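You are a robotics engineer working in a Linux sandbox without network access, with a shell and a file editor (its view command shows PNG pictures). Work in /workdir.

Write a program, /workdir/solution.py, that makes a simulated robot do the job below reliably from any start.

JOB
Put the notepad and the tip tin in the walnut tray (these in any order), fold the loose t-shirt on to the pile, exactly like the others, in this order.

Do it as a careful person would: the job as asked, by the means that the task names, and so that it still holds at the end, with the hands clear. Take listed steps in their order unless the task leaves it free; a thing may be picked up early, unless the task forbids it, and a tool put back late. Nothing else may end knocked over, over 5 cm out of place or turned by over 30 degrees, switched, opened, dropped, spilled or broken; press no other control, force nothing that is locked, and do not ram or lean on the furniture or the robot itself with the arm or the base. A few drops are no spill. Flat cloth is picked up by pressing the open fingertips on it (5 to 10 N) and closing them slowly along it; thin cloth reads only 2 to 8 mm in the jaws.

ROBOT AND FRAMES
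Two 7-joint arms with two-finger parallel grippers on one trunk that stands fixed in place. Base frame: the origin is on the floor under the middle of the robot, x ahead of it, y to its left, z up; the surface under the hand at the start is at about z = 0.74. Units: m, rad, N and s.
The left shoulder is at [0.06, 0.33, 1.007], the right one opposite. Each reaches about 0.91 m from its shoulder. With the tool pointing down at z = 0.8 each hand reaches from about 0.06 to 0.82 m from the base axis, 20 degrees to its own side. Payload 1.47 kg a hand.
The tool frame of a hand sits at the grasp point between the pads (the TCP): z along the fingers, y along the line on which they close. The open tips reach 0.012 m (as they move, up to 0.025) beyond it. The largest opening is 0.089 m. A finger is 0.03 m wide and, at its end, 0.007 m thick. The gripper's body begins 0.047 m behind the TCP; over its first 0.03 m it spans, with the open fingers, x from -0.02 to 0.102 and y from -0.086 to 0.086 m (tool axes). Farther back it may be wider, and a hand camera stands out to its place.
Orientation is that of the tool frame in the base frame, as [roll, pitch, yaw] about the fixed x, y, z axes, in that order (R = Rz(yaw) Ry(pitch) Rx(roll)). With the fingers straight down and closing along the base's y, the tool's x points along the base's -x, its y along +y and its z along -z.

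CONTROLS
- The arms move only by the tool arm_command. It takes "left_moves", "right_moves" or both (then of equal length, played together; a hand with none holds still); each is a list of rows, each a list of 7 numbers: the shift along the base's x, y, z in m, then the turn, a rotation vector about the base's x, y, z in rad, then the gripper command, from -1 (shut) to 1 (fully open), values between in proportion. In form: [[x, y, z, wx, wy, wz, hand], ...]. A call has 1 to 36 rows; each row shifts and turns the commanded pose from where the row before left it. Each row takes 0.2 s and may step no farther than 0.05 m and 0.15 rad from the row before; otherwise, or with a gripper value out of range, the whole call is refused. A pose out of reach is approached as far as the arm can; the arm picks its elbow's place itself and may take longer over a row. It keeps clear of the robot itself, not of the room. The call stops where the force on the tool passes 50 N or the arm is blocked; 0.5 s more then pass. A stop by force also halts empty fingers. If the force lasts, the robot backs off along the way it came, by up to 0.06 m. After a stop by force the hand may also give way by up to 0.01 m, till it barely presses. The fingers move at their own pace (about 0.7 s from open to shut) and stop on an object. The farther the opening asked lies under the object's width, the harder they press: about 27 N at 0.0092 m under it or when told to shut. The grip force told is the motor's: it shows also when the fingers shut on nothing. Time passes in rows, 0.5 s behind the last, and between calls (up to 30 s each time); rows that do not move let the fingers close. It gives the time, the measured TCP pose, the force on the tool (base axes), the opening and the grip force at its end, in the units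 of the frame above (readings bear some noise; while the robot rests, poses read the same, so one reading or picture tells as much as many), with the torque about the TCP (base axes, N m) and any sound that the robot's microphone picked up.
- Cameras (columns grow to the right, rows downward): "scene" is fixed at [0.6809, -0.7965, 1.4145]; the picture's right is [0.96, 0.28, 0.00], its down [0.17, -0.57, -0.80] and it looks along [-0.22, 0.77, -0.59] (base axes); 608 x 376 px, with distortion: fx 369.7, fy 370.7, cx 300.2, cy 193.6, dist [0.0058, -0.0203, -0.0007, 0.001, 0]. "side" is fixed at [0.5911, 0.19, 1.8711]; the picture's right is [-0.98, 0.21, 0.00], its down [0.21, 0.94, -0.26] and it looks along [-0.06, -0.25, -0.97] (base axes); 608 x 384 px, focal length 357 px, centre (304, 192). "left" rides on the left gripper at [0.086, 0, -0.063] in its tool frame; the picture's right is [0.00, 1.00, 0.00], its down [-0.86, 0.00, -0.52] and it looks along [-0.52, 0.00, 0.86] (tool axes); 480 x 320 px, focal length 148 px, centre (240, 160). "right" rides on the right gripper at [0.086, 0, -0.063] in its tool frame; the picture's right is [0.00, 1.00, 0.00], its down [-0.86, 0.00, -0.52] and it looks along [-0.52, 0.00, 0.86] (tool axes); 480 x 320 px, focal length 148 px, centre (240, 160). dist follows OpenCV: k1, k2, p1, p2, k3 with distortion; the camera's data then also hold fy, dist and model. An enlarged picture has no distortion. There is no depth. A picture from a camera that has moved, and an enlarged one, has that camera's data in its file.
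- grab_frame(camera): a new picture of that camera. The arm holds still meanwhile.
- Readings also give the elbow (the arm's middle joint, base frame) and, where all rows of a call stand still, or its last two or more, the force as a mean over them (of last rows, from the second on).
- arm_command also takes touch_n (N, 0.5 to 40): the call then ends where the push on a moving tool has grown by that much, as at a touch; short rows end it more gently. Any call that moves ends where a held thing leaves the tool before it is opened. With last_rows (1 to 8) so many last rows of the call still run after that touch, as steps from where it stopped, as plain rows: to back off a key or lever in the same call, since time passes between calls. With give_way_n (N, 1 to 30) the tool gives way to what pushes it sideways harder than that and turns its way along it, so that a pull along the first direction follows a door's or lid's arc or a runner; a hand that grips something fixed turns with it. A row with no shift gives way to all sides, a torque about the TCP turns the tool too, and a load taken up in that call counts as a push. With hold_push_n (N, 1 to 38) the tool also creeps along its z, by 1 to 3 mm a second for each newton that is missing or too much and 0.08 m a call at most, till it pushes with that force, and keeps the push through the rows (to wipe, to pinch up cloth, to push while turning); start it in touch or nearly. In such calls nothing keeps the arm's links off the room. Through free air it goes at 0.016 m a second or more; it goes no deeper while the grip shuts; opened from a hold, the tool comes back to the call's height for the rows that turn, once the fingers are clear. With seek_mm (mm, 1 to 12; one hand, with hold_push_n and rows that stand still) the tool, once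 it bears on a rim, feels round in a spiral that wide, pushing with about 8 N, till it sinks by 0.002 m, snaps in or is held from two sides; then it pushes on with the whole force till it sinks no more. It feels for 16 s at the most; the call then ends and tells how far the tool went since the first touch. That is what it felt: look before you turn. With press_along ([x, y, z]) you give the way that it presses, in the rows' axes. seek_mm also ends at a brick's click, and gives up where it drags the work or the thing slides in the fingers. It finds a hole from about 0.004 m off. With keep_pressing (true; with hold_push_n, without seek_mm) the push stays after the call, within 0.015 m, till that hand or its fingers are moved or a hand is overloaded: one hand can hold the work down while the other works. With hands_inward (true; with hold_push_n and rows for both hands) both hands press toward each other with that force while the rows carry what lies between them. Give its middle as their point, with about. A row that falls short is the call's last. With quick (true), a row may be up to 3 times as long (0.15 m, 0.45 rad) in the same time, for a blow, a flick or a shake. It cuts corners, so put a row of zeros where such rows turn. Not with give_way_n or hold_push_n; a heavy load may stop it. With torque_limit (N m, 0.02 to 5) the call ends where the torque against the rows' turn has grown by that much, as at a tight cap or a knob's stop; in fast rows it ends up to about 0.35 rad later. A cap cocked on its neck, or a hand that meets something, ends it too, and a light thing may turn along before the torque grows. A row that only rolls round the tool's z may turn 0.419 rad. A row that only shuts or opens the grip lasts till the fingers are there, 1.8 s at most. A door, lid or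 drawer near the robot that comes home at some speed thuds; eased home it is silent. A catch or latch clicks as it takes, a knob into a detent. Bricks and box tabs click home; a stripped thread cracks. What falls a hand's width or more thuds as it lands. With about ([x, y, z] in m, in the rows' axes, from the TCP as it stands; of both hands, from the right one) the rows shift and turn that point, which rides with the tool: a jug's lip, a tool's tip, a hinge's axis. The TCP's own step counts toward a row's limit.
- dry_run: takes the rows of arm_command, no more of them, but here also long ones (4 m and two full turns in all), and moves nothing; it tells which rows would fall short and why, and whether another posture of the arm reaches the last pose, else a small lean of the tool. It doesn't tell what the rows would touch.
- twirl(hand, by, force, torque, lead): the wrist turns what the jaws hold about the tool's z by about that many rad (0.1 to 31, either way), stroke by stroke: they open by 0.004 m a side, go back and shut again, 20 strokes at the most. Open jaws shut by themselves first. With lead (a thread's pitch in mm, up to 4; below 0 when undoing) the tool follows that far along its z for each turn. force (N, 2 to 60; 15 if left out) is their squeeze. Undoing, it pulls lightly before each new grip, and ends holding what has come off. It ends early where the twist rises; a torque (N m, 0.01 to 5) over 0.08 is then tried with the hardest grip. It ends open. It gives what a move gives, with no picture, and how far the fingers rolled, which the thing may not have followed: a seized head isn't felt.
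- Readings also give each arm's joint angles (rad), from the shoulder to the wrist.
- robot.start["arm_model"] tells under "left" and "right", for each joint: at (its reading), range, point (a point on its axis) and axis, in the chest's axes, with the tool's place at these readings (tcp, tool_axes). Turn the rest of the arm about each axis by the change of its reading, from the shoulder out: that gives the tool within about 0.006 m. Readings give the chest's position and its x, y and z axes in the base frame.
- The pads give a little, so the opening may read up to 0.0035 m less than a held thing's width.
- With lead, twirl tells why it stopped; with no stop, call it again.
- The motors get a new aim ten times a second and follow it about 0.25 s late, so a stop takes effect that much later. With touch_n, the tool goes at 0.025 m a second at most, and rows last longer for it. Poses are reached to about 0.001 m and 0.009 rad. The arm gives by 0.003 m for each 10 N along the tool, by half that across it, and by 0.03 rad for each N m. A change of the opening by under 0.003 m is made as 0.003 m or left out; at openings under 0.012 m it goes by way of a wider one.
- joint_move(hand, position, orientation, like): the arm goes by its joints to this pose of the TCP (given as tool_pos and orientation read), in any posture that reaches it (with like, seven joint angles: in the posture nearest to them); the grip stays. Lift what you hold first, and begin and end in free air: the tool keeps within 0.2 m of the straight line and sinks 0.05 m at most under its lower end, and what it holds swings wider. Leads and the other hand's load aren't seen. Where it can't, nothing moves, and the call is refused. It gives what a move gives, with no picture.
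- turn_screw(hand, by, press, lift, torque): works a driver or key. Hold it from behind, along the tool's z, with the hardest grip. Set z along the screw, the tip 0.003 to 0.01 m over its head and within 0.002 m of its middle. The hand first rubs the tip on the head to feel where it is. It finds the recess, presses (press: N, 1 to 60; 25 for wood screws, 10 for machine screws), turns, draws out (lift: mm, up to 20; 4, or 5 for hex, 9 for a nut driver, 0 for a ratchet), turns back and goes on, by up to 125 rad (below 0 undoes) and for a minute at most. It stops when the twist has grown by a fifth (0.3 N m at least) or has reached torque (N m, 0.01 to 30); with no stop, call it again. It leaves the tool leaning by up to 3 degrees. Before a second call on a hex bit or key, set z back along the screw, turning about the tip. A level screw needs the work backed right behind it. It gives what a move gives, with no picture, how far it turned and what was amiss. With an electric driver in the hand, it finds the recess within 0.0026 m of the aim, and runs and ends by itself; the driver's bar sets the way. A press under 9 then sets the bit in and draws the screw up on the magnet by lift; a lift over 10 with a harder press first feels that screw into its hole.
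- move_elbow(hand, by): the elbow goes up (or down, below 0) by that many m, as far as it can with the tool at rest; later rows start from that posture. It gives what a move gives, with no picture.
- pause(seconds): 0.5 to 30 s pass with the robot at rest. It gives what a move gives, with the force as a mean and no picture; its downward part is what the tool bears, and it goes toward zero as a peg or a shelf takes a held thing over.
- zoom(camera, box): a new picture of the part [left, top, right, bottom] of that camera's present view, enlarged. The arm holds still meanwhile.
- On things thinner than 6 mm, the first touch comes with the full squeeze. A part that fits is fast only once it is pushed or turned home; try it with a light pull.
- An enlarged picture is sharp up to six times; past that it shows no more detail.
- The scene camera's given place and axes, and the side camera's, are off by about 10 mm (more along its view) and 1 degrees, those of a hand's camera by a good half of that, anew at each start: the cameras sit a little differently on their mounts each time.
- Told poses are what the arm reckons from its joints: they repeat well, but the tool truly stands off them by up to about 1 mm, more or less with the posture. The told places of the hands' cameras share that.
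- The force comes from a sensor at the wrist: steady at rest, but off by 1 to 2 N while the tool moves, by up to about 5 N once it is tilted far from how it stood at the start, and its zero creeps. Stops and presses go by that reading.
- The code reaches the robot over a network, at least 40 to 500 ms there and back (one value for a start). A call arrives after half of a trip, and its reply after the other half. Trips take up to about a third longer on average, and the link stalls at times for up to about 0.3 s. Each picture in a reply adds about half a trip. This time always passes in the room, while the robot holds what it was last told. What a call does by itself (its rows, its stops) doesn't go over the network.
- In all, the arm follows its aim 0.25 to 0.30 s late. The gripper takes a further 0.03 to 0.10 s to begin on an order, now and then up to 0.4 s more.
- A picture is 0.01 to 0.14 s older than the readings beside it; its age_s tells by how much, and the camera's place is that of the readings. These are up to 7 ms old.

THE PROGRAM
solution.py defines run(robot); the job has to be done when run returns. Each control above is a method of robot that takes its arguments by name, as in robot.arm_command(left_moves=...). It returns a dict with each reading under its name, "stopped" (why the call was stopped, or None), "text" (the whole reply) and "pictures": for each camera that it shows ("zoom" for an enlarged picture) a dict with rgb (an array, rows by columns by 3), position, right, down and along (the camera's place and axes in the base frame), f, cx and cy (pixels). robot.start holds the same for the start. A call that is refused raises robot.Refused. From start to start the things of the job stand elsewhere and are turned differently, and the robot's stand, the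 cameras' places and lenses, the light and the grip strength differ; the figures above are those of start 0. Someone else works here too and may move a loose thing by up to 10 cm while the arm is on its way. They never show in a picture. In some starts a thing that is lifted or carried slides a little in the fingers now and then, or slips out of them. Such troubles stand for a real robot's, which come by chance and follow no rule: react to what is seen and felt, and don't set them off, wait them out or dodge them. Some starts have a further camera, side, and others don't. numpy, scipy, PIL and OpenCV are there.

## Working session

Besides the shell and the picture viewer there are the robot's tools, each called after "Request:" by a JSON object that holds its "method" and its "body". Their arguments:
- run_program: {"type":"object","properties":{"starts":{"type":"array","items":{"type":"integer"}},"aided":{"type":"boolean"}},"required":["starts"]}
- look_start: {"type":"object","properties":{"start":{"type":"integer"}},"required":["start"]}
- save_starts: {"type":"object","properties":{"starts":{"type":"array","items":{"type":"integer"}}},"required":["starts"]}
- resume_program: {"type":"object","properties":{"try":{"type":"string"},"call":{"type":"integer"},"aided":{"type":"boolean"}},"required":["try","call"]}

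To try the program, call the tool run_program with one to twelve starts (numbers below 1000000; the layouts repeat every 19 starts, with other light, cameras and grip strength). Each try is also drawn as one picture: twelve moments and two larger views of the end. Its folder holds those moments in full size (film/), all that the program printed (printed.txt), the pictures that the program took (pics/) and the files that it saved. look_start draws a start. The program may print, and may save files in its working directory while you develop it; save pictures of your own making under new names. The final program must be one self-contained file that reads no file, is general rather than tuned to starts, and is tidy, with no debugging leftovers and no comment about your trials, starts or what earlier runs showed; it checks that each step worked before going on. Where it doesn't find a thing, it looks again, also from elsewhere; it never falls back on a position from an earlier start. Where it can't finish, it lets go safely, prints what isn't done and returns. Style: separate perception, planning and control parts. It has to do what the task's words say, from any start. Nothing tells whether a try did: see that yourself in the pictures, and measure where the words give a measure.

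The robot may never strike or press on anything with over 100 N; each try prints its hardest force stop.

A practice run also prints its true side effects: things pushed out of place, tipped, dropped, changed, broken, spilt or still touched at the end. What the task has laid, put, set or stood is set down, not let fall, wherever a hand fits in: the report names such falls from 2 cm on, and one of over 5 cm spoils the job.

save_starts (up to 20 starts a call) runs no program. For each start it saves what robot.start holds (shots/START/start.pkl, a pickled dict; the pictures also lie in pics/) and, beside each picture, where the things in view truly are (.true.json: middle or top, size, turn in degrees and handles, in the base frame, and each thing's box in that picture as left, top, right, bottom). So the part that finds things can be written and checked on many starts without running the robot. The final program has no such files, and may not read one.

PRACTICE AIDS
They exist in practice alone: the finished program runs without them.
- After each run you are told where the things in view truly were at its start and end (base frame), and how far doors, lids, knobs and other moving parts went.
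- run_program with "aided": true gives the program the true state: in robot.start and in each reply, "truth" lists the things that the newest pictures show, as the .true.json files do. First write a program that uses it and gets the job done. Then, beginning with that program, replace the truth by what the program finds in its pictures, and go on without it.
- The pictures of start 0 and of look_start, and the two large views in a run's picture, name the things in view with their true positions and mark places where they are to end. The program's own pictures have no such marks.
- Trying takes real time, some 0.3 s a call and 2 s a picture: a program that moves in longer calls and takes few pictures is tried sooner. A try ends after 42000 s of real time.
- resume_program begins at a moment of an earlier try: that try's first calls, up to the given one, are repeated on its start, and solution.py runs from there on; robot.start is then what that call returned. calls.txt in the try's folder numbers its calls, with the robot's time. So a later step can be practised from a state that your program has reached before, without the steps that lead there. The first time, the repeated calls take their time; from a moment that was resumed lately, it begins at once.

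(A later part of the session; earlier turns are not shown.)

```bash
cd /workdir/dev; cat p4_plan.py p5_ctl.py
```

```text
# ----------------------------------------------------------------------------
# Planning: tool poses within the arms' reach
# ----------------------------------------------------------------------------

FINGERS_DOWN = np.diag([1.0, -1.0, -1.0])
CAMERA_PLACE = np.array([0.086, 0.0, -0.063])
ALONG_X, ALONG_Y = np.pi / 2, 0.0  # the yaws at which the jaws close along the base's x and y
CROSS_FOLD = 0.365  # from the collar's peaks
CROSS_CARRY_X = 0.51  # nearer in, the left arm winds its first joint up; farther out, it falls short
CROSS_GAP, CROSS_TILT, CROSS_OPENING, CROSS_PUSH = 0.15, 0.1, 0.055, 8.0  # of the hands that hold the strip across its middle


@dataclass
class Pose:
    """A waypoint; what is None stays as it is."""
    position: np.ndarray = None
    axes: np.ndarray = None
    opening: float = None

    def shifted(self, by, opening=None):
        return Pose(self.position + by, self.axes, opening)

    def step_to(self, other):
        """The shift and the turn that lead to another pose."""
        return np.r_[other.position - self.position, Rotation.from_matrix(other.axes @ self.axes.T).as_rotvec()]


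def in_steps(starts, paths, pace):
    """Each hand's poses, row by row, on its way through the waypoints; the hands reach them together."""
    steps, now = {hand: [] for hand in paths}, dict(starts)
    for k in range(max(map(len, paths.values()))):
        goals = {}
        for hand, path in paths.items():
            given = vars(path[min(k, len(path) - 1)])
            goals[hand] = Pose(**{name: old if given[name] is None else given[name] for name, old in vars(now[hand]).items()})
        legs = {hand: now[hand].step_to(goals[hand]) for hand in paths}
        count = max(1, *(int(np.ceil(max(norm(leg[:3]) / pace[0], norm(leg[3:]) / pace[1]) - 1e-6)) for leg in legs.values()))
        for hand, leg in legs.items():
            steps[hand] += [Pose(now[hand].position + share * leg[:3], turn(share * leg[3:]) @ now[hand].axes, goals[hand].opening)
                            for share in np.arange(1, count + 1) / count]
        now = goals
    return steps


def tool_axes(yaw, lean=0.0, towards=None):
    """Fingers down with the camera on the side of yaw, then leant so that they point out towards a bearing."""
    towards = yaw if towards is None else towards
    return turn(lean * at(heading(towards - np.pi / 2), 0)) @ turn(yaw * UP) @ FINGERS_DOWN


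WAITING = Pose(np.array([0.48, -0.36, 1.15]), tool_axes(0, 0.1), FULL_OPENING)  # the right hand, out of the left one's way


def outward(hand, point):
    return bearing(point[:2] - SHOULDER[hand][:2])


def slack(hand, point, axes):
    """How much farther the arm could stretch at this pose."""
    arm = point - SHOULDER[hand]
    along = arm @ axes[:, 2]
    return ARM_SPAN - np.hypot(norm(arm - along * axes[:, 2]) - WRIST_OFFSET, along - WRIST_LENGTH)


def reach_left(hand, offset, z, reach=0.885):
    """How far the hand gets from its shoulder along one level axis, at an offset along the other."""
    return float(np.sqrt(max(reach ** 2 - offset ** 2 - (z - SHOULDER[hand][2]) ** 2, 0.0)))


def farthest_x(hand, y, z, reach=0.885):
    return SHOULDER[hand][0] + reach_left(hand, y - SHOULDER[hand][1], z, reach)


def clearance(hand, point, axes):
    """How much nearer the wrist could come to the other arm's foot."""
    return norm((point - WRIST_LENGTH * axes[:, 2] - SHOULDER[OTHER[hand]])[:2]) - WRIST_CLEARANCE


def carrying(hand, point, yaw, spare=0.025):
    """A pose in the air that leans away from the shoulder no more than the reach and the other arm ask."""
    point = np.array(point, float)
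    choices = [tool_axes(yaw, lean, outward(hand, point)) for lean in np.arange(0, 2.3, 0.05)]
    return Pose(point, max(choices, key=lambda axes: min(slack(hand, point, axes) - spare, clearance(hand, point, axes), 0)))


def tip_drop(lean, opening):
    """How far the fingertips lie under the TCP."""
    beyond = np.interp(opening, (0.035, 0.05, 0.07, 0.089), (0.025, 0.023, 0.019, 0.012))
    return float(beyond * np.cos(lean) + 0.015 * abs(np.sin(lean)))


@dataclass
class Stance:
    """How a hand stands on a surface, with both fingertips equally low."""
    xy: np.ndarray
    yaw: float
    lean: float

    def pose(self, surface, opening):
        return Pose(at(self.xy, surface + tip_drop(self.lean, opening)), tool_axes(self.yaw, self.lean), opening)

    def moved(self, ahead):
        return Stance(self.xy + ahead * heading(self.yaw), self.yaw, self.lean)

    def drawn_back(self, hand):
        """The stance on the same place with the wrist nearer to its own shoulder."""
        return Stance(self.xy, self.yaw + np.clip(outward(hand, self.xy) - self.yaw, -0.15, 0.15), min(self.lean + 0.15, 1.0))


def stance_at(hand, xy, yaw, most_turn=0.9, least_lean=0.0, most_lean=1.0):
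    """The stance nearest to upright at that yaw (or its opposite) which reaches the place, or None."""
    yaw = outward(hand, xy) + half_turn(yaw - outward(hand, xy))
    crossing = xy[1] * (1 if hand == RIGHT else -1)
    if crossing > 0.2:
        least_lean = np.clip(np.interp(crossing, (0.2, 0.4), (0.0, 0.3)), least_lean, most_lean)
    options = [(lean + 0.8 * abs(turn), lean, yaw + turn) for lean in np.arange(least_lean, most_lean + 0.01, 0.05)
               for turn in np.linspace(-most_turn, most_turn, 2 * int(most_turn / 0.1 + 0.5) + 1)]
    for _, lean, turned in sorted(options):
        point, axes = at(xy, TABLE_Z + 0.04), tool_axes(turned, lean)
        if slack(hand, point, axes) > 0.01 and clearance(hand, point, axes) > 0:
            return Stance(np.array(xy, float), turned, lean)
    return None


def looking(hand, target, height):
    """A pose whose camera looks at a place on the table, from as nearly over it as the arm gets."""
    home = SHOULDER[hand][:2] + (0.3, 0)
    over = np.array([target[0], min(target[1], 0.12) if hand == RIGHT else max(target[1], -0.12)])
    for share in np.arange(1, -0.01, -0.05):
        eye = at(home + share * (over - home), TABLE_Z + height)
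        sight = unit(at(target, TABLE_Z) - eye)
        axes = tool_axes(0, np.arccos(-sight[2]), bearing(sight)) @ FINGERS_DOWN @ tool_axes(0, 0.25)
        if slack(hand, eye - axes @ CAMERA_PLACE, axes) > 0.02:
            break
    return Pose(eye - axes @ CAMERA_PLACE, axes, FULL_OPENING)


def calibration_poses(hand, target):
    """Poses that show a landmark from several sides, distances and rolls."""
    towards, poses = outward(hand, target), []
    for lean, distance, roll in ((0.6, 0.5, 0.0), (0.4, 0.36, 0.9), (0.4, 0.36, -0.9), (0.8, 0.24, 0.0)):
        axes = tool_axes(towards + roll, lean, towards)
        poses.append(Pose(target - axes[:, 2] * distance, axes))
    return poses


def paths_of(waypoints, yaws, spare=0.025):
    """Each hand's way through its points, carrying at its yaw."""
    return {hand: [carrying(hand, point, yaws[hand], spare) for point in points] for hand, points in waypoints.items()}


def diagonal_ends(near, y, tray):
    """How far out the right and the left hand lay the stretched diagonal, so that it passes the tray by."""
    for back in np.arange(0, 0.16, 0.01):
        right = min(near + 0.47 - back, farthest_x(RIGHT, y, TABLE_Z + 0.06))
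        left = min(near + 0.47 + min(back, 0.08), farthest_x(LEFT, y + 0.78, TABLE_Z + 0.06))
        gaps = tray.beyond(np.linspace((right, y), (left, y + 0.78), 40))
        if gaps[0] > 0.05 and gaps.min() > 0.02:
            break
    return (right, left) if back else (min(right, left),) * 2


def side_lay(near, y, length, reach):
    """Both hands' points for laying down, towards the robot, the shirt that hangs by its side."""
    def point(hand, x, height):
        own_y = y if hand == RIGHT else y + length
        return min(x, farthest_x(hand, own_y, TABLE_Z + height, reach)), own_y, TABLE_Z + height

    start = min(point(RIGHT, near + 0.525, 0.43)[0], point(LEFT, near + 0.525, 0.48)[0])
    way = start - max(start - 0.455, near - 0.02)
    # (share of the way, the right hand's height, how much farther on and higher the left one is)
    steps = ((0, 0.55, 0, 0.05), (0, 0.43, 0, 0.05), (0.43, 0.23, 0.02, 0.04), (0.93, 0.053, 0.04, 0.015), (1, 0.043, 0.045, 0))
    return {RIGHT: [point(RIGHT, start - share * way, z) for share, z, _, _ in steps],
            LEFT: [point(LEFT, start - share * way - on, z + dz) for share, z, on, dz in steps]}


def cross_stances(strip, shift=(0.0, 0.0)):
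    """Where the hands, leaning apart, pinch the strip across its middle if it were shifted by so much, or None."""
    to_fold, yaw = strip.length - CROSS_FOLD, strip.axis.yaw - np.pi / 2
    (near,), (far,) = strip.sides([to_fold])
    left = stance_at(LEFT, strip.axis.point(-to_fold, (near - far - CROSS_GAP) / 2) + shift, yaw, 0.5, -0.3, 0.2)
    right = left and stance_at(RIGHT, strip.axis.point(-to_fold, (near - far + CROSS_GAP) / 2) + shift, yaw, 0.5,
                               max(left.lean, 0) + 0.25, 0.55)
    return right and {LEFT: left, RIGHT: right}


def pile_lay(pile, top, start, out, hanging):
    """The steps that bring the doubled strip over the pile's far end (two) and lay it towards the robot."""
    angle, end = pile.yaw + np.pi / 2, 0.17 - hanging
    steps = ((out, hanging + 0.038, 1), (min(out, 0.22), hanging + 0.008, 1), (end + 0.057, 0.06, 0.5), (end, 0.02, 0))
    return ([(at((start + pile.point(0.1)) / 2 - (0, 0.07), top + hanging + 0.053), angle - 0.2, CROSS_TILT)]
            + [(at(pile.point(ahead), top + z), angle, share * CROSS_TILT) for ahead, z, share in steps])


@dataclass
class CrossHold:
    """Both hands' fingertips on the line across the strip's middle, as they pinched it."""
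    stances: dict
    gap: float
    hanging: float  # how much of the collar's half is left outside the fingers

    @property
    def middle(self):
        return (self.stances[LEFT].xy + self.stances[RIGHT].xy) / 2

    @property
    def angle(self):
        return bearing(self.stances[LEFT].xy - self.stances[RIGHT].xy)

    def pose(self, hand, middle, angle, tilt, pitch):
        """The fingers pitch about the line and tilt towards each other, which keeps the hanging sides from flaring."""
        stance, line, inward = self.stances[hand], at(heading(angle), 0), 1 if hand == RIGHT else -1
        change = turn(inward * tilt * np.cross(line, UP)) @ turn(pitch * line) @ turn((angle - self.angle) * UP)
        return Pose(middle - inward * self.gap / 2 * line + change @ UP * tip_drop(0, 0), change @ tool_axes(stance.yaw, stance.lean))

    def poses(self, step):
        """Both hands' poses, pitched alike and no more than the reach asks; unlike pitches would pleat the cloth."""
        choices = ({hand: self.pose(hand, *step, pitch) for hand in HANDS} for pitch in sorted(np.arange(-1.8, 1.85, 0.1), key=abs))
        return max(choices, key=lambda poses: min(0.025, *(slack(hand, pose.position, pose.axes) for hand, pose in poses.items())))

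    def lift(self, top, hurry):
        """The steps that raise the strip till it hangs doubled; the more hurry, the sooner it moves to the right."""
        y = self.middle[1]
        return [(at(self.middle, TABLE_Z + 0.085), self.angle, 0),
                (at((CROSS_CARRY_X, min(y - 0.05, 0.22) - hurry), 1.025), self.angle + 0.1, CROSS_TILT / 2),
                (at((CROSS_CARRY_X, min(y - 0.13, 0.13) - hurry), top + self.hanging + 0.053), self.angle + 0.5, CROSS_TILT)]

    def paths(self, steps):
        """Both hands' ways for steps of (the line's middle, its angle, the tilt)."""
        poses = [self.poses(step) for step in steps]
        return {hand: [both[hand] for both in poses] for hand in HANDS}


def tip_to_take(cloth, free, near):
    """The most pointed end of the cloth near a place, and the bearing from there into the cloth."""
    share, inward = cloth.tips()
    places = cloth.outline + 0.02 * inward
    cost = share + 0.5 * np.linalg.norm(places - near, axis=1)
    usable = sample(free, places) & (np.linalg.norm(places - SHOULDER[LEFT][:2], axis=1) < 0.84)
    if not usable.any():
        raise Mishap('it is out of reach')
    best = np.argmin(np.where(usable, cost, np.inf))
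    return places[best], bearing(inward[best])


# ----------------------------------------------------------------------------
# Control
# ----------------------------------------------------------------------------

# Paces as the most that one row shifts and turns.
FREE, BRISK, STEADY, GENTLE, CREEP = (0.12, 0.4), (0.07, 0.25), (0.049, 0.148), (0.025, 0.1), (0.003, 0.05)
MOST_ROWS = 36
EASY_POSTURE = [0.0, -0.74, 0.0, 1.85, 0.0, 1.53, 0.0]
FINGER_FREE_BOX = [90, 0, 390, 200]
ONE_LAYER, TWO_LAYERS = 0.0012, 0.0054  # the least opening that such a pinch of cloth reads
PINCH_PUSH = 8.0


def grip_command(opening):
    return float(np.clip(2 * opening / FULL_OPENING - 1, -1, 1))


class Arms:
    """Moves, grips and pictures, with the latest readings."""

    def __init__(self, robot):
        self.robot, self.readings = robot, dict(robot.start)
        self.opening = {hand: self.width(hand) for hand in HANDS}
        self.mounts = {hand: np.zeros(6) for hand in HANDS}
        self.repinches = 0  # how often the latest hold had to be taken again

    def call(self, control, **arguments):
        try:
            reply = getattr(self.robot, control)(**arguments)
        except self.robot.Refused as refusal:
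            raise Mishap(f'{control} was refused: {refusal}')
        self.readings.update(reply)
        trace_call(self, control, reply)  # DEV
        return reply

    def position(self, hand):
        return np.array(self.readings[hand + '_tool_pos'], float)

    def axes(self, hand):
        return Rotation.from_euler('xyz', self.readings[hand + '_orientation']).as_matrix()

    def yaw(self, hand):
        return bearing(self.axes(hand)[:, 0])

    def width(self, hand):
        return self.readings[hand + '_width']

    def span(self):
        return norm(self.position(LEFT) - self.position(RIGHT))

    def raised(self, hand, by):
        return Pose(self.position(hand) + by * UP)

    def look(self, hand, box=FINGER_FREE_BOX):
        if box is None:
            picture = self.call('grab_frame', camera=hand)['pictures'][hand]
        else:
            picture = self.call('zoom', camera=hand, box=box)['pictures']['zoom']
        return View(hand, picture, self.mounts[hand])

    def wait(self, seconds):
        self.call('pause', seconds=seconds)

    def unwind(self, hand, pose):
        """Go to a pose by the joints, into an easy posture with the elbow up."""
        self.call('joint_move', hand=hand, position=pose.position.tolist(), like=EASY_POSTURE,
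                  orientation=Rotation.from_matrix(pose.axes).as_euler('xyz').tolist())

    def retire(self, poses):
        """Bring the empty hands to these poses in an easy posture, by whichever way is open."""
        with suppress(Mishap):
            self.follow({hand: [self.raised(hand, 0.05).shifted(0, FULL_OPENING)] for hand in poses}, BRISK)
        waiting = dict(poses)
        for hand in 2 * list(poses):
            with suppress(Mishap):
                if hand in waiting:
                    self.unwind(hand, waiting[hand])
                    del waiting[hand]
        for hand, pose in waiting.items():
            self.go(hand, pose, pace=FREE)
            self.unwind(hand, pose)

    def park(self, hand):
        self.unwind(hand, Pose(np.array([0.36, SHOULDER[hand][1], 1.3]), tool_axes(0, 0.5)))

    def pose(self, hand):
        return Pose(self.position(hand), self.axes(hand), self.opening[hand])

    def rows(self, steps):
        """The arm command's rows for each hand's poses."""
        return {hand + '_moves': [[*a.step_to(b).tolist(), grip_command(b.opening)]
                                  for a, b in zip([self.pose(hand)] + poses, poses)]
                for hand, poses in steps.items()}

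    def follow(self, paths, pace=STEADY, **options):
        """Take the hands through their waypoints in step; tells whether a touch that was asked for ended that."""
        if pace[0] > 0.05:
            options['quick'] = True
        to_go = []
        while len(to_go) < 5 or to_go[-1] < to_go[-5]:
            steps = in_steps({hand: self.pose(hand) for hand in paths}, paths, pace)
            to_go.append(max(map(len, steps.values())))
            reply = self.call('arm_command', **self.rows({hand: own[:MOST_ROWS] for hand, own in steps.items()}), **options)
            # A row that falls short is the last of a call for two hands; a small miss is passed over.
            short = len(paths) > 1 and re.search(r'out of reach.*?row (\d+)', reply['text'])
            done = int(short[1]) if short else MOST_ROWS
            aims = {hand: own[:done][-1] for hand, own in steps.items()}
            self.opening.update({hand: aim.opening for hand, aim in aims.items()})
            paths = {hand: own[done + bool(short):] or own[done:] for hand, own in steps.items()}
            if reply['stopped'] and 'touch_n' not in options:
                raise Mishap(f"a move ended early ({reply['stopped']})")
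            if reply['stopped'] or not all(paths.values()):
                return bool(reply['stopped'])
            if self.off(aims) > 0.06:
                break
        raise Mishap('a hand does not get along its way')

    def off(self, poses):
        return max(norm(self.position(hand) - pose.position) for hand, pose in poses.items())

    def short_hands(self, paths):
        """The hands that would fall short on their paths."""
        text = self.call('dry_run', **self.rows(in_steps({hand: self.pose(hand) for hand in paths}, paths, FREE)))['text']
        trace('dry', text[:170] if 'fall short' in text else 'ok')  # DEV
        named = [hand for hand in paths if f'{hand} hand would fall short' in text]
        return named or (list(paths) if 'fall short' in text else [])

    def first_in_reach(self, plans):
        """The first of several sets of paths that the arms can follow, or else the last."""
        for paths in plans:
            if not self.short_hands(paths):
                break
        return paths

    def go(self, hand, *path, pace=STEADY, **options):
        return self.follow({hand: path}, pace, **options)

    def feel_down(self, hand, most):
        """Lower the hand until it, or what it holds, touches something."""
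        return self.go(hand, self.raised(hand, -most), pace=CREEP, touch_n=3.5)

    def hover(self, stances, surface, opening):
        """Bring the open hands over their places, leaning more where the arms ask for it; gives the stances taken."""
        if None in stances.values():
            raise Mishap('the cloth is out of reach')
        for _ in range(4):
            poses = {hand: stance.pose(surface + 0.055, opening) for hand, stance in stances.items()}
            paths = {hand: [pose.shifted(-0.08 * pose.axes[:, 2], opening), pose] for hand, pose in poses.items()}
            short = self.short_hands({hand: path + [path[-1].shifted(-0.05 * UP)] for hand, path in paths.items()})
            if not short:
                self.follow(paths, FREE)
                return stances
            stances = {hand: stance.drawn_back(hand) if hand in short else stance for hand, stance in stances.items()}
        raise Mishap('the cloth is out of reach')

    def pinch(self, stances, surface, opening, push):
        """Lower the open fingertips on to the cloth, press, and close them slowly along it."""
        poses = {hand: stance.pose(surface + 0.005, opening) for hand, stance in stances.items()}
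        if self.follow({hand: [pose] for hand, pose in poses.items()}, touch_n=5) and len(poses) > 1:
            for hand, pose in poses.items():
                if self.off({hand: pose}) > 0.012:
                    self.go(hand, pose, touch_n=5)
        if any(norm((self.position(hand) - pose.position)[:2]) > 0.015 for hand, pose in poses.items()):
            raise Mishap('a hand did not get to its place')
        self.follow({hand: [Pose(opening=w) for w in np.linspace(opening, 0, 6)] for hand in poses}, hold_push_n=push)

    def take(self, stances, surface=TABLE_Z, opening=0.04, least=ONE_LAYER, alike=False, push=PINCH_PUSH):
        """Pinch the cloth and lift it a little; gives the stances taken.

        A hand that got too little of it pinches again. That gathers more cloth, so if they are to hold alike, both do.
        """
        planned = self.hover(stances, surface, opening)
        taken, hands = dict(planned), list(planned)
        for self.repinches, ahead in enumerate((0, 0) if alike else (0, 0, 0.01, -0.01)):
            taken.update({hand: planned[hand].moved(ahead if hand == LEFT else -ahead) for hand in hands})
            if self.repinches:
                self.follow({hand: [Pose(opening=opening)] * 3 + [taken[hand].pose(surface + 0.035, opening)] for hand in hands})
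            self.pinch({hand: taken[hand] for hand in hands}, surface, opening, push)
            self.follow({hand: [self.raised(hand, 0.02)] for hand in hands})
            if self.holding(hands, least):
                return taken
            hands = [hand for hand in hands if alike or not self.holding([hand], least)]
        raise Mishap('the cloth could not be pinched')

    def holding(self, hands, least=ONE_LAYER):
        return all(self.width(hand) > least for hand in hands)

    def expect_cloth(self, hands, least=ONE_LAYER):
        if not self.holding(hands, least):
            raise Mishap('the cloth is not in the fingers')

    def stretch(self, most, force=2.5):
        """Draw the hands apart till the cloth between them is taut; gives their distance."""
        apart = unit(self.position(LEFT) - self.position(RIGHT)) * most / 2
        self.follow({LEFT: [Pose(self.position(LEFT) + apart)], RIGHT: [Pose(self.position(RIGHT) - apart)]},
                    (0.005, 0.05), touch_n=force)
        self.expect_cloth(HANDS)
        return self.span()

    def release(self, hands, opening=0.04):
        """Open the fingers and draw them out of the cloth."""
        with suppress(Mishap):
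            self.follow({hand: [Pose(opening=opening)] * 3 + [self.raised(hand, 0.05).shifted(-0.05 * self.axes(hand)[:, 2])]
                         for hand in hands})
```

```bash
cd /workdir/dev; cat p6_job.py p8_dev.py
```

```text
# ----------------------------------------------------------------------------
# The job: getting to know the table, and the small things
# ----------------------------------------------------------------------------

class Bench:
    """What is known of the table, the pile and the tray, and the looks that tell it."""

    def __init__(self, arms):
        self.arms, self.pile_top, self.tray = arms, TABLE_Z + 0.04, None
        self.pile_covered = False  # whether the shirt may have come to lie on it
        for hand in (RIGHT, LEFT):
            arms.park(hand)
        self.pile = self.search(lambda view: find_pile(view, self.pile_top), 'the pile', (0.5, -0.2))
        self.calibrate()
        self.find_pile()
        self.table = find_table(arms.look(LEFT, None), self.pile)

    def search(self, find, what, place, hand=RIGHT, height=0.52):
        """Look for something from over a place, and then from elsewhere."""
        for shift, higher in (((0, 0), 0), ((-0.1, 0.12), 0.06), ((0.08, -0.12), -0.06), ((0, 0.25), 0.08)):
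            self.arms.go(hand, looking(hand, np.add(place, shift), height + higher), pace=FREE)
            found = find(self.arms.look(hand))
            if found is not None:
                return found
        raise Mishap(f'{what} is not to be seen')

    def find_pile(self):
        self.pile = self.search(lambda view: find_pile(view, self.pile_top), 'the pile', self.pile.centre)

    def pile_view(self):
        self.arms.go(RIGHT, looking(RIGHT, self.pile.centre, 0.5), pace=FREE)
        return self.arms.look(RIGHT)

    def follow_pile(self):
        """Take the pile's new place if it is seen to have moved."""
        pile = find_pile(self.pile_view(), self.pile_top)
        trace('pile now', pile, 'was', self.pile)  # DEV
        if pile is not None and np.linalg.norm(np.subtract(pile.corners(), self.pile.corners()), axis=1).max() > 0.01:
            self.pile = pile

    def pile_is_clear(self):
        view = self.pile_view()
        return all(found is None or found[1] == TABLE_Z for found in (self.item_in(view, item) for item in ITEMS))

    def find_tray(self):
        self.tray = self.search(lambda view: find_tray(view, self.pile), 'the tray', self.pile.point(0.2))
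        return self.tray

    def free(self):
        """Where a hand may pinch on the table: clear of its edges, the pile and the tray."""
        return ((GRID[..., 0] > self.table.near + 0.025) & (GRID[..., 1] < self.table.left - 0.13)
                & (self.pile.beyond(GRID) > 0.035) & (self.tray.beyond(GRID) > 0.06))

    def item_in(self, view, item):
        """The item's rectangle and the height of what it stands on, or None."""
        on_pile = find_item(view, item, self.pile.beyond(GRID) < 0.05, self.pile_top)
        if on_pile is not None and self.pile.beyond(on_pile.centre) < 0:
            return on_pile, self.pile_top
        beside = find_item(view, item, self.pile.beyond(GRID) < 0.3, TABLE_Z + TRAY_FLOOR / 2)
        return None if beside is None else (beside, TABLE_Z)

    def find_item(self, item):
        return self.search(lambda view: self.item_in(view, item), 'the ' + item.name, self.pile.point(0.12))

    def calibrate(self):
        """Correct both hand cameras' mounts from several looks at the tin and the tray."""
        arms = self.arms
        for _ in range(2):
            box, floor = self.find_item(TIN)
            marks = {'tin': at(box.centre, floor + TIN.height / 2), 'tray': at(self.find_tray().centre, TABLE_Z)}
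            views = []
            for hand in (RIGHT, LEFT):
                for pose in calibration_poses(hand, marks['tin']):
                    arms.go(hand, pose, pace=FREE)
                    views.append(arms.look(hand))
                arms.park(hand)
                views.append(arms.look(hand, None))
            sightings = [(view, name, pixel) for view in views
                         for name, pixel in (('tin', sight_tin(view, marks['tin'])), ('tray', sight_tray(view, self.pile)))
                         if pixel is not None]
            if len(sightings) >= 10:
                mounts, _, misses = calibrate(sightings, marks)
                trace('calibration', len(sightings), np.percentile(misses, [50, 85, 100]), mounts)  # DEV
                if np.percentile(misses, 85) < 2:
                    arms.mounts = mounts
                    return


class Stowing:
    """Takes the small things from the pile to the tray with the right hand."""

    def __init__(self, arms, bench):
        self.arms, self.bench = arms, bench

    def is_in(self, tray, box, item):
        rim = [box.centre + item.width / 2 * heading(a) for a in np.arange(8) * np.pi / 4]
        return tray.beyond(rim if item is TIN else box.corners()).max() < 0.004

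    def stow(self, item):
        """Tells whether the item is seen in the tray in the end."""
        for tries_left in range(5, -1, -1):
            try:
                tray = self.bench.find_tray()
                box, floor = self.bench.find_item(item)
                trace(item.name, box, floor, tray)  # DEV
                if self.is_in(tray, box, item):
                    return True
                if tries_left:
                    self.put(item, tray, *self.pick(item, tray, box, floor))
            except Mishap as mishap:
                print(f'{item.name}: {mishap}')
                self.let_go()
        return False

    def place_in(self, tray, item):
        """The stance for setting the item down, as near to its place in the tray as the arm gets."""
        for nearer in np.linspace(0, (TRAY_SIZE[0] - item.length) / 2 - 0.012, 3):
            stance = stance_at(RIGHT, tray.point(-nearer, item.place), tray.yaw, most_turn=0.2, most_lean=0.85)
            if stance:
                return stance
        return Stance(tray.point(-nearer, item.place), tray.yaw, 0.95)

    def pick(self, item, tray, box, floor):
        """Grip the item, leaning as the tray will ask; gives that lean and the TCP's height over the item's foot."""
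        arms, opening = self.arms, item.width + 0.028
        goal = self.place_in(tray, item)
        for _ in range(4):
            stance = Stance(box.centre, goal.yaw if item is TIN else half_turn(box.yaw), goal.lean)
            over = stance.pose(floor + item.height + 0.008, opening)
            arms.go(RIGHT, over.shifted(-0.1 * over.axes[:, 2], opening), pace=FREE)
            seen, floor = self.bench.item_in(arms.look(RIGHT), item) or self.bench.find_item(item)
            moved, box = norm(seen.centre - box.centre), seen
            if moved < 0.015:
                break
        stance = Stance(box.centre, goal.yaw if item is TIN else half_turn(box.yaw), goal.lean)
        arms.go(RIGHT, stance.pose(floor + item.height + 0.008, opening))
        touched = arms.feel_down(RIGHT, item.height + 0.022)
        found = arms.position(RIGHT)[2] - tip_drop(stance.lean, opening)
        trace('floor', found, touched, box)  # DEV
        if found > floor + 0.01:
            raise Mishap('a finger came down on something')
        grip = stance.pose(found + 0.004, item.width)
        arms.go(RIGHT, Pose(grip.position), *[Pose(opening=item.width - 0.007)] * 3)
        self.expect(item)
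        return stance.lean, grip.position[2] - found

    def expect(self, item):
        if abs(self.arms.width(RIGHT) - item.width) > 0.005:
            raise Mishap('it is not in the fingers')

    def put(self, item, tray, lean, stand):
        """Carry the item low over the pile and set it down on the tray's floor."""
        arms = self.arms
        carry = self.bench.pile_top + 0.01 + stand
        start = Pose(at(arms.position(RIGHT), carry), arms.axes(RIGHT))
        arms.go(RIGHT, start)
        for _ in range(3):
            self.expect(item)
            seen = find_tray(arms.look(LEFT, None), self.bench.pile)
            if seen is not None and 0.012 < norm(seen.centre - tray.centre) < 0.13:
                tray = seen
            goal = self.place_in(tray, item)
            arms.go(RIGHT, Pose(at(goal.xy, carry), tool_axes(goal.yaw, lean)))
            self.expect(item)
            arms.feel_down(RIGHT, carry - stand - TABLE_Z + 0.008)
            foot = arms.position(RIGHT)[2] - stand
            trace('foot', foot)  # DEV
            if foot < TABLE_Z + TRAY_FLOOR + 0.011:
                arms.go(RIGHT, *[Pose(opening=item.width + 0.012)] * 3, arms.raised(RIGHT, 0.09))
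                return
            arms.go(RIGHT, Pose(at(goal.xy, carry)), start)
        raise Mishap("it does not get down to the tray's floor")

    def let_go(self):
        """Set down what the hand may still hold, and get clear."""
        arms = self.arms
        try:
            if arms.width(RIGHT) > arms.opening[RIGHT] + 0.002:
                arms.feel_down(RIGHT, 0.06)
            arms.go(RIGHT, *[Pose(opening=arms.width(RIGHT) + 0.012)] * 3, arms.raised(RIGHT, 0.1))
            arms.park(RIGHT)
        except Mishap as mishap:
            print(f'letting go: {mishap}')




LIMIT=5200; LAYS=2
def late(f=1): return time.time()-T0>LIMIT*f
import time, pickle
np.set_printoptions(precision=3, suppress=True, linewidth=250, legacy='1.25')
LOG = open('log.txt', 'w'); T0 = time.time(); COUNT = [0, 0]
def trace(*a):
    import re
    print('   ', re.sub(r'(\d\.\d{4})\d+', r'\1', ' '.join(map(str, a))).replace('array', '').replace('\n', ''), file=LOG, flush=True)
def trace_call(arms, control, r):
    COUNT[0] += 1
    if control in ('zoom', 'grab_frame'): return
    odd = [l[:200] for l in r['text'].split('\n') if 'reach' in l or 'sound' in l]
    st = r['stopped'] or ''
    print(f"{COUNT[0]} [{time.time()-T0:.0f}s t={r.get('t')}]", 'touch' if 'as was asked' in st else st, *odd,
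          *[f"| {np.round(arms.position(h),3).tolist()} w{arms.width(h):.4f} f{arms.readings[h+'_ft_force']} j{np.round(arms.readings[h+'_joint angles'],1).tolist()}" for h in HANDS], file=LOG, flush=True)
def truth(arms):
    return next((t for t in arms.readings.get('truth') or [] if t['name'] == 'staff t-shirt'), None)
def keep(job, tag, view, cloth):
    COUNT[1] += 1
    trace('KEEP', COUNT[1], tag, 'call', COUNT[0], truth(job.arms))
    pickle.dump(dict(tag=tag, hand=view.hand, picture=dict(view.picture), mounts=job.arms.mounts, pile=vars(job.bench.pile), table=vars(job.bench.table), truth=job.arms.readings.get('truth'), call=COUNT[0]), open(f'k{COUNT[1]:02d}_{tag}.pkl', 'wb'))
def trace_shirt(job, s):
    if s: trace('shirt', s.origin, s.frame.T, 'logo', s.logo_share(), 'flat', s.lies_flat(), 'collar %.2f far shoulder %.2f far side %.2f hem %.2f' % (s.shows(COLLAR), s.shows(shoulder_part(FAR, 0.2)), s.shows(side_part(FAR)), s.shows(HEM & (abs(ACROSS) < 0.12))))

PILES={0:(.45,-.175),1:(.509,-.306),2:(.565,-.29),3:(.62,-.256),4:(.505,-.294),5:(.397,-.263),6:(.515,-.289),7:(.515,-.204),8:(.62,-.17),9:(.448,-.211),10:(.457,-.308),11:(.46,-.275),12:(.413,-.241),13:(.409,-.299),14:(.509,.013),15:(.414,-.197),16:(.462,-.286),17:(.42,.038),18:(.504,-.234)}
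A,B,C,D=(.15,.1,.075,8.),(.15,.1,.055,14.),(.135,.05,.075,8.),(.135,.05,.055,14.)
VAR={0:([A,D],0),1:([B,C],1),2:([C,B],0),3:([D,A],1),5:([A,D],1),7:([B,C],0),8:([C,B],1),10:([D,A],0),13:([A,D],0),14:([B,C],1),16:([C,B],1),17:([D,A],0)}
START={}
def variant(robot):
    START.update(robot.start)
def dev_layout(bench):
    START['layout']=min(PILES,key=lambda k:norm(np.subtract(PILES[k],bench.pile.centre))); next_variant()
def snap(job,tag):
    pics={}; truths=[]
    for cam in ('scene','side'):
        p=START['pictures'].get(cam)
        if p is None: continue
        q=np.array([at(c,0.8) for c in Box(job.bench.pile.centre,(0.46,0.42),job.bench.pile.yaw).corners()])-p['position']
        uv=np.stack([q@p['right'],q@p['down']],-1)/(q@p['along'])[:,None]*p['f']+(p['cx'],p['cy'])
        h,w=np.shape(p['rgb'])[:2]; box=[int(v) for v in np.clip(np.r_[uv.min(0),uv.max(0)],0,(w,h,w,h))]
        try: pics[cam]=dict(job.arms.call('zoom',camera=cam,box=box)['pictures']['zoom']); truths+=job.arms.readings.get('truth') or []
        except Mishap as e: trace(e)
    job.arms.readings['truth']=truths
    COUNT[1]+=1; trace('SNAP',COUNT[1],tag,'call',COUNT[0],truth(job.arms))
    pickle.dump(dict(tag=tag,pics=pics,truth=truths,pile=vars(job.bench.pile)),open(f's{COUNT[1]:02d}.pkl','wb'))
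DONE=[0]
def next_variant():
    global CROSS_GAP, CROSS_TILT, CROSS_OPENING, CROSS_PUSH, TURN_BACK
    v=VAR.get(START.get('layout'))
    if v: (CROSS_GAP, CROSS_TILT, CROSS_OPENING, CROSS_PUSH), TURN_BACK = v[0][min(DONE[0],len(v[0])-1)], v[1]
    trace('VARIANT',START.get('layout'),CROSS_GAP, CROSS_TILT, CROSS_OPENING, CROSS_PUSH, TURN_BACK)
def dev_top(job):
    p=job.arms.call('grab_frame',camera='scene')['pictures']['scene']; t=truth(job.arms)
    COUNT[1]+=1; trace('TOP',COUNT[1],'call',COUNT[0],t and (np.array(t['own_corners'])-job.arms.position(LEFT)).round(3).tolist())
def dev_before(arms,bench):
    job=ShirtWork(arms,bench); keep(job,'before',arms.look(RIGHT),None)
def dev_hang(job):
    p=job.arms.call('grab_frame',camera='scene')['pictures']['scene']
    COUNT[1]+=1; trace('HANG',COUNT[1],'call',COUNT[0],truth(job.arms))
    pickle.dump(dict(pic=dict(p),truth=job.arms.readings.get('truth'),pile=vars(job.bench.pile)),open(f'h{COUNT[1]:02d}.pkl','wb'))
def dev_after(job,view):
    keep(job,'after',view,None); snap(job,'after')
def dev_faults(faults):
    trace('FAULTS',faults)
    DONE[0]+=1; next_variant()
    return faults or (['forced redo'] if DONE[0]<LAYS and not late(0.8) else [])
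```

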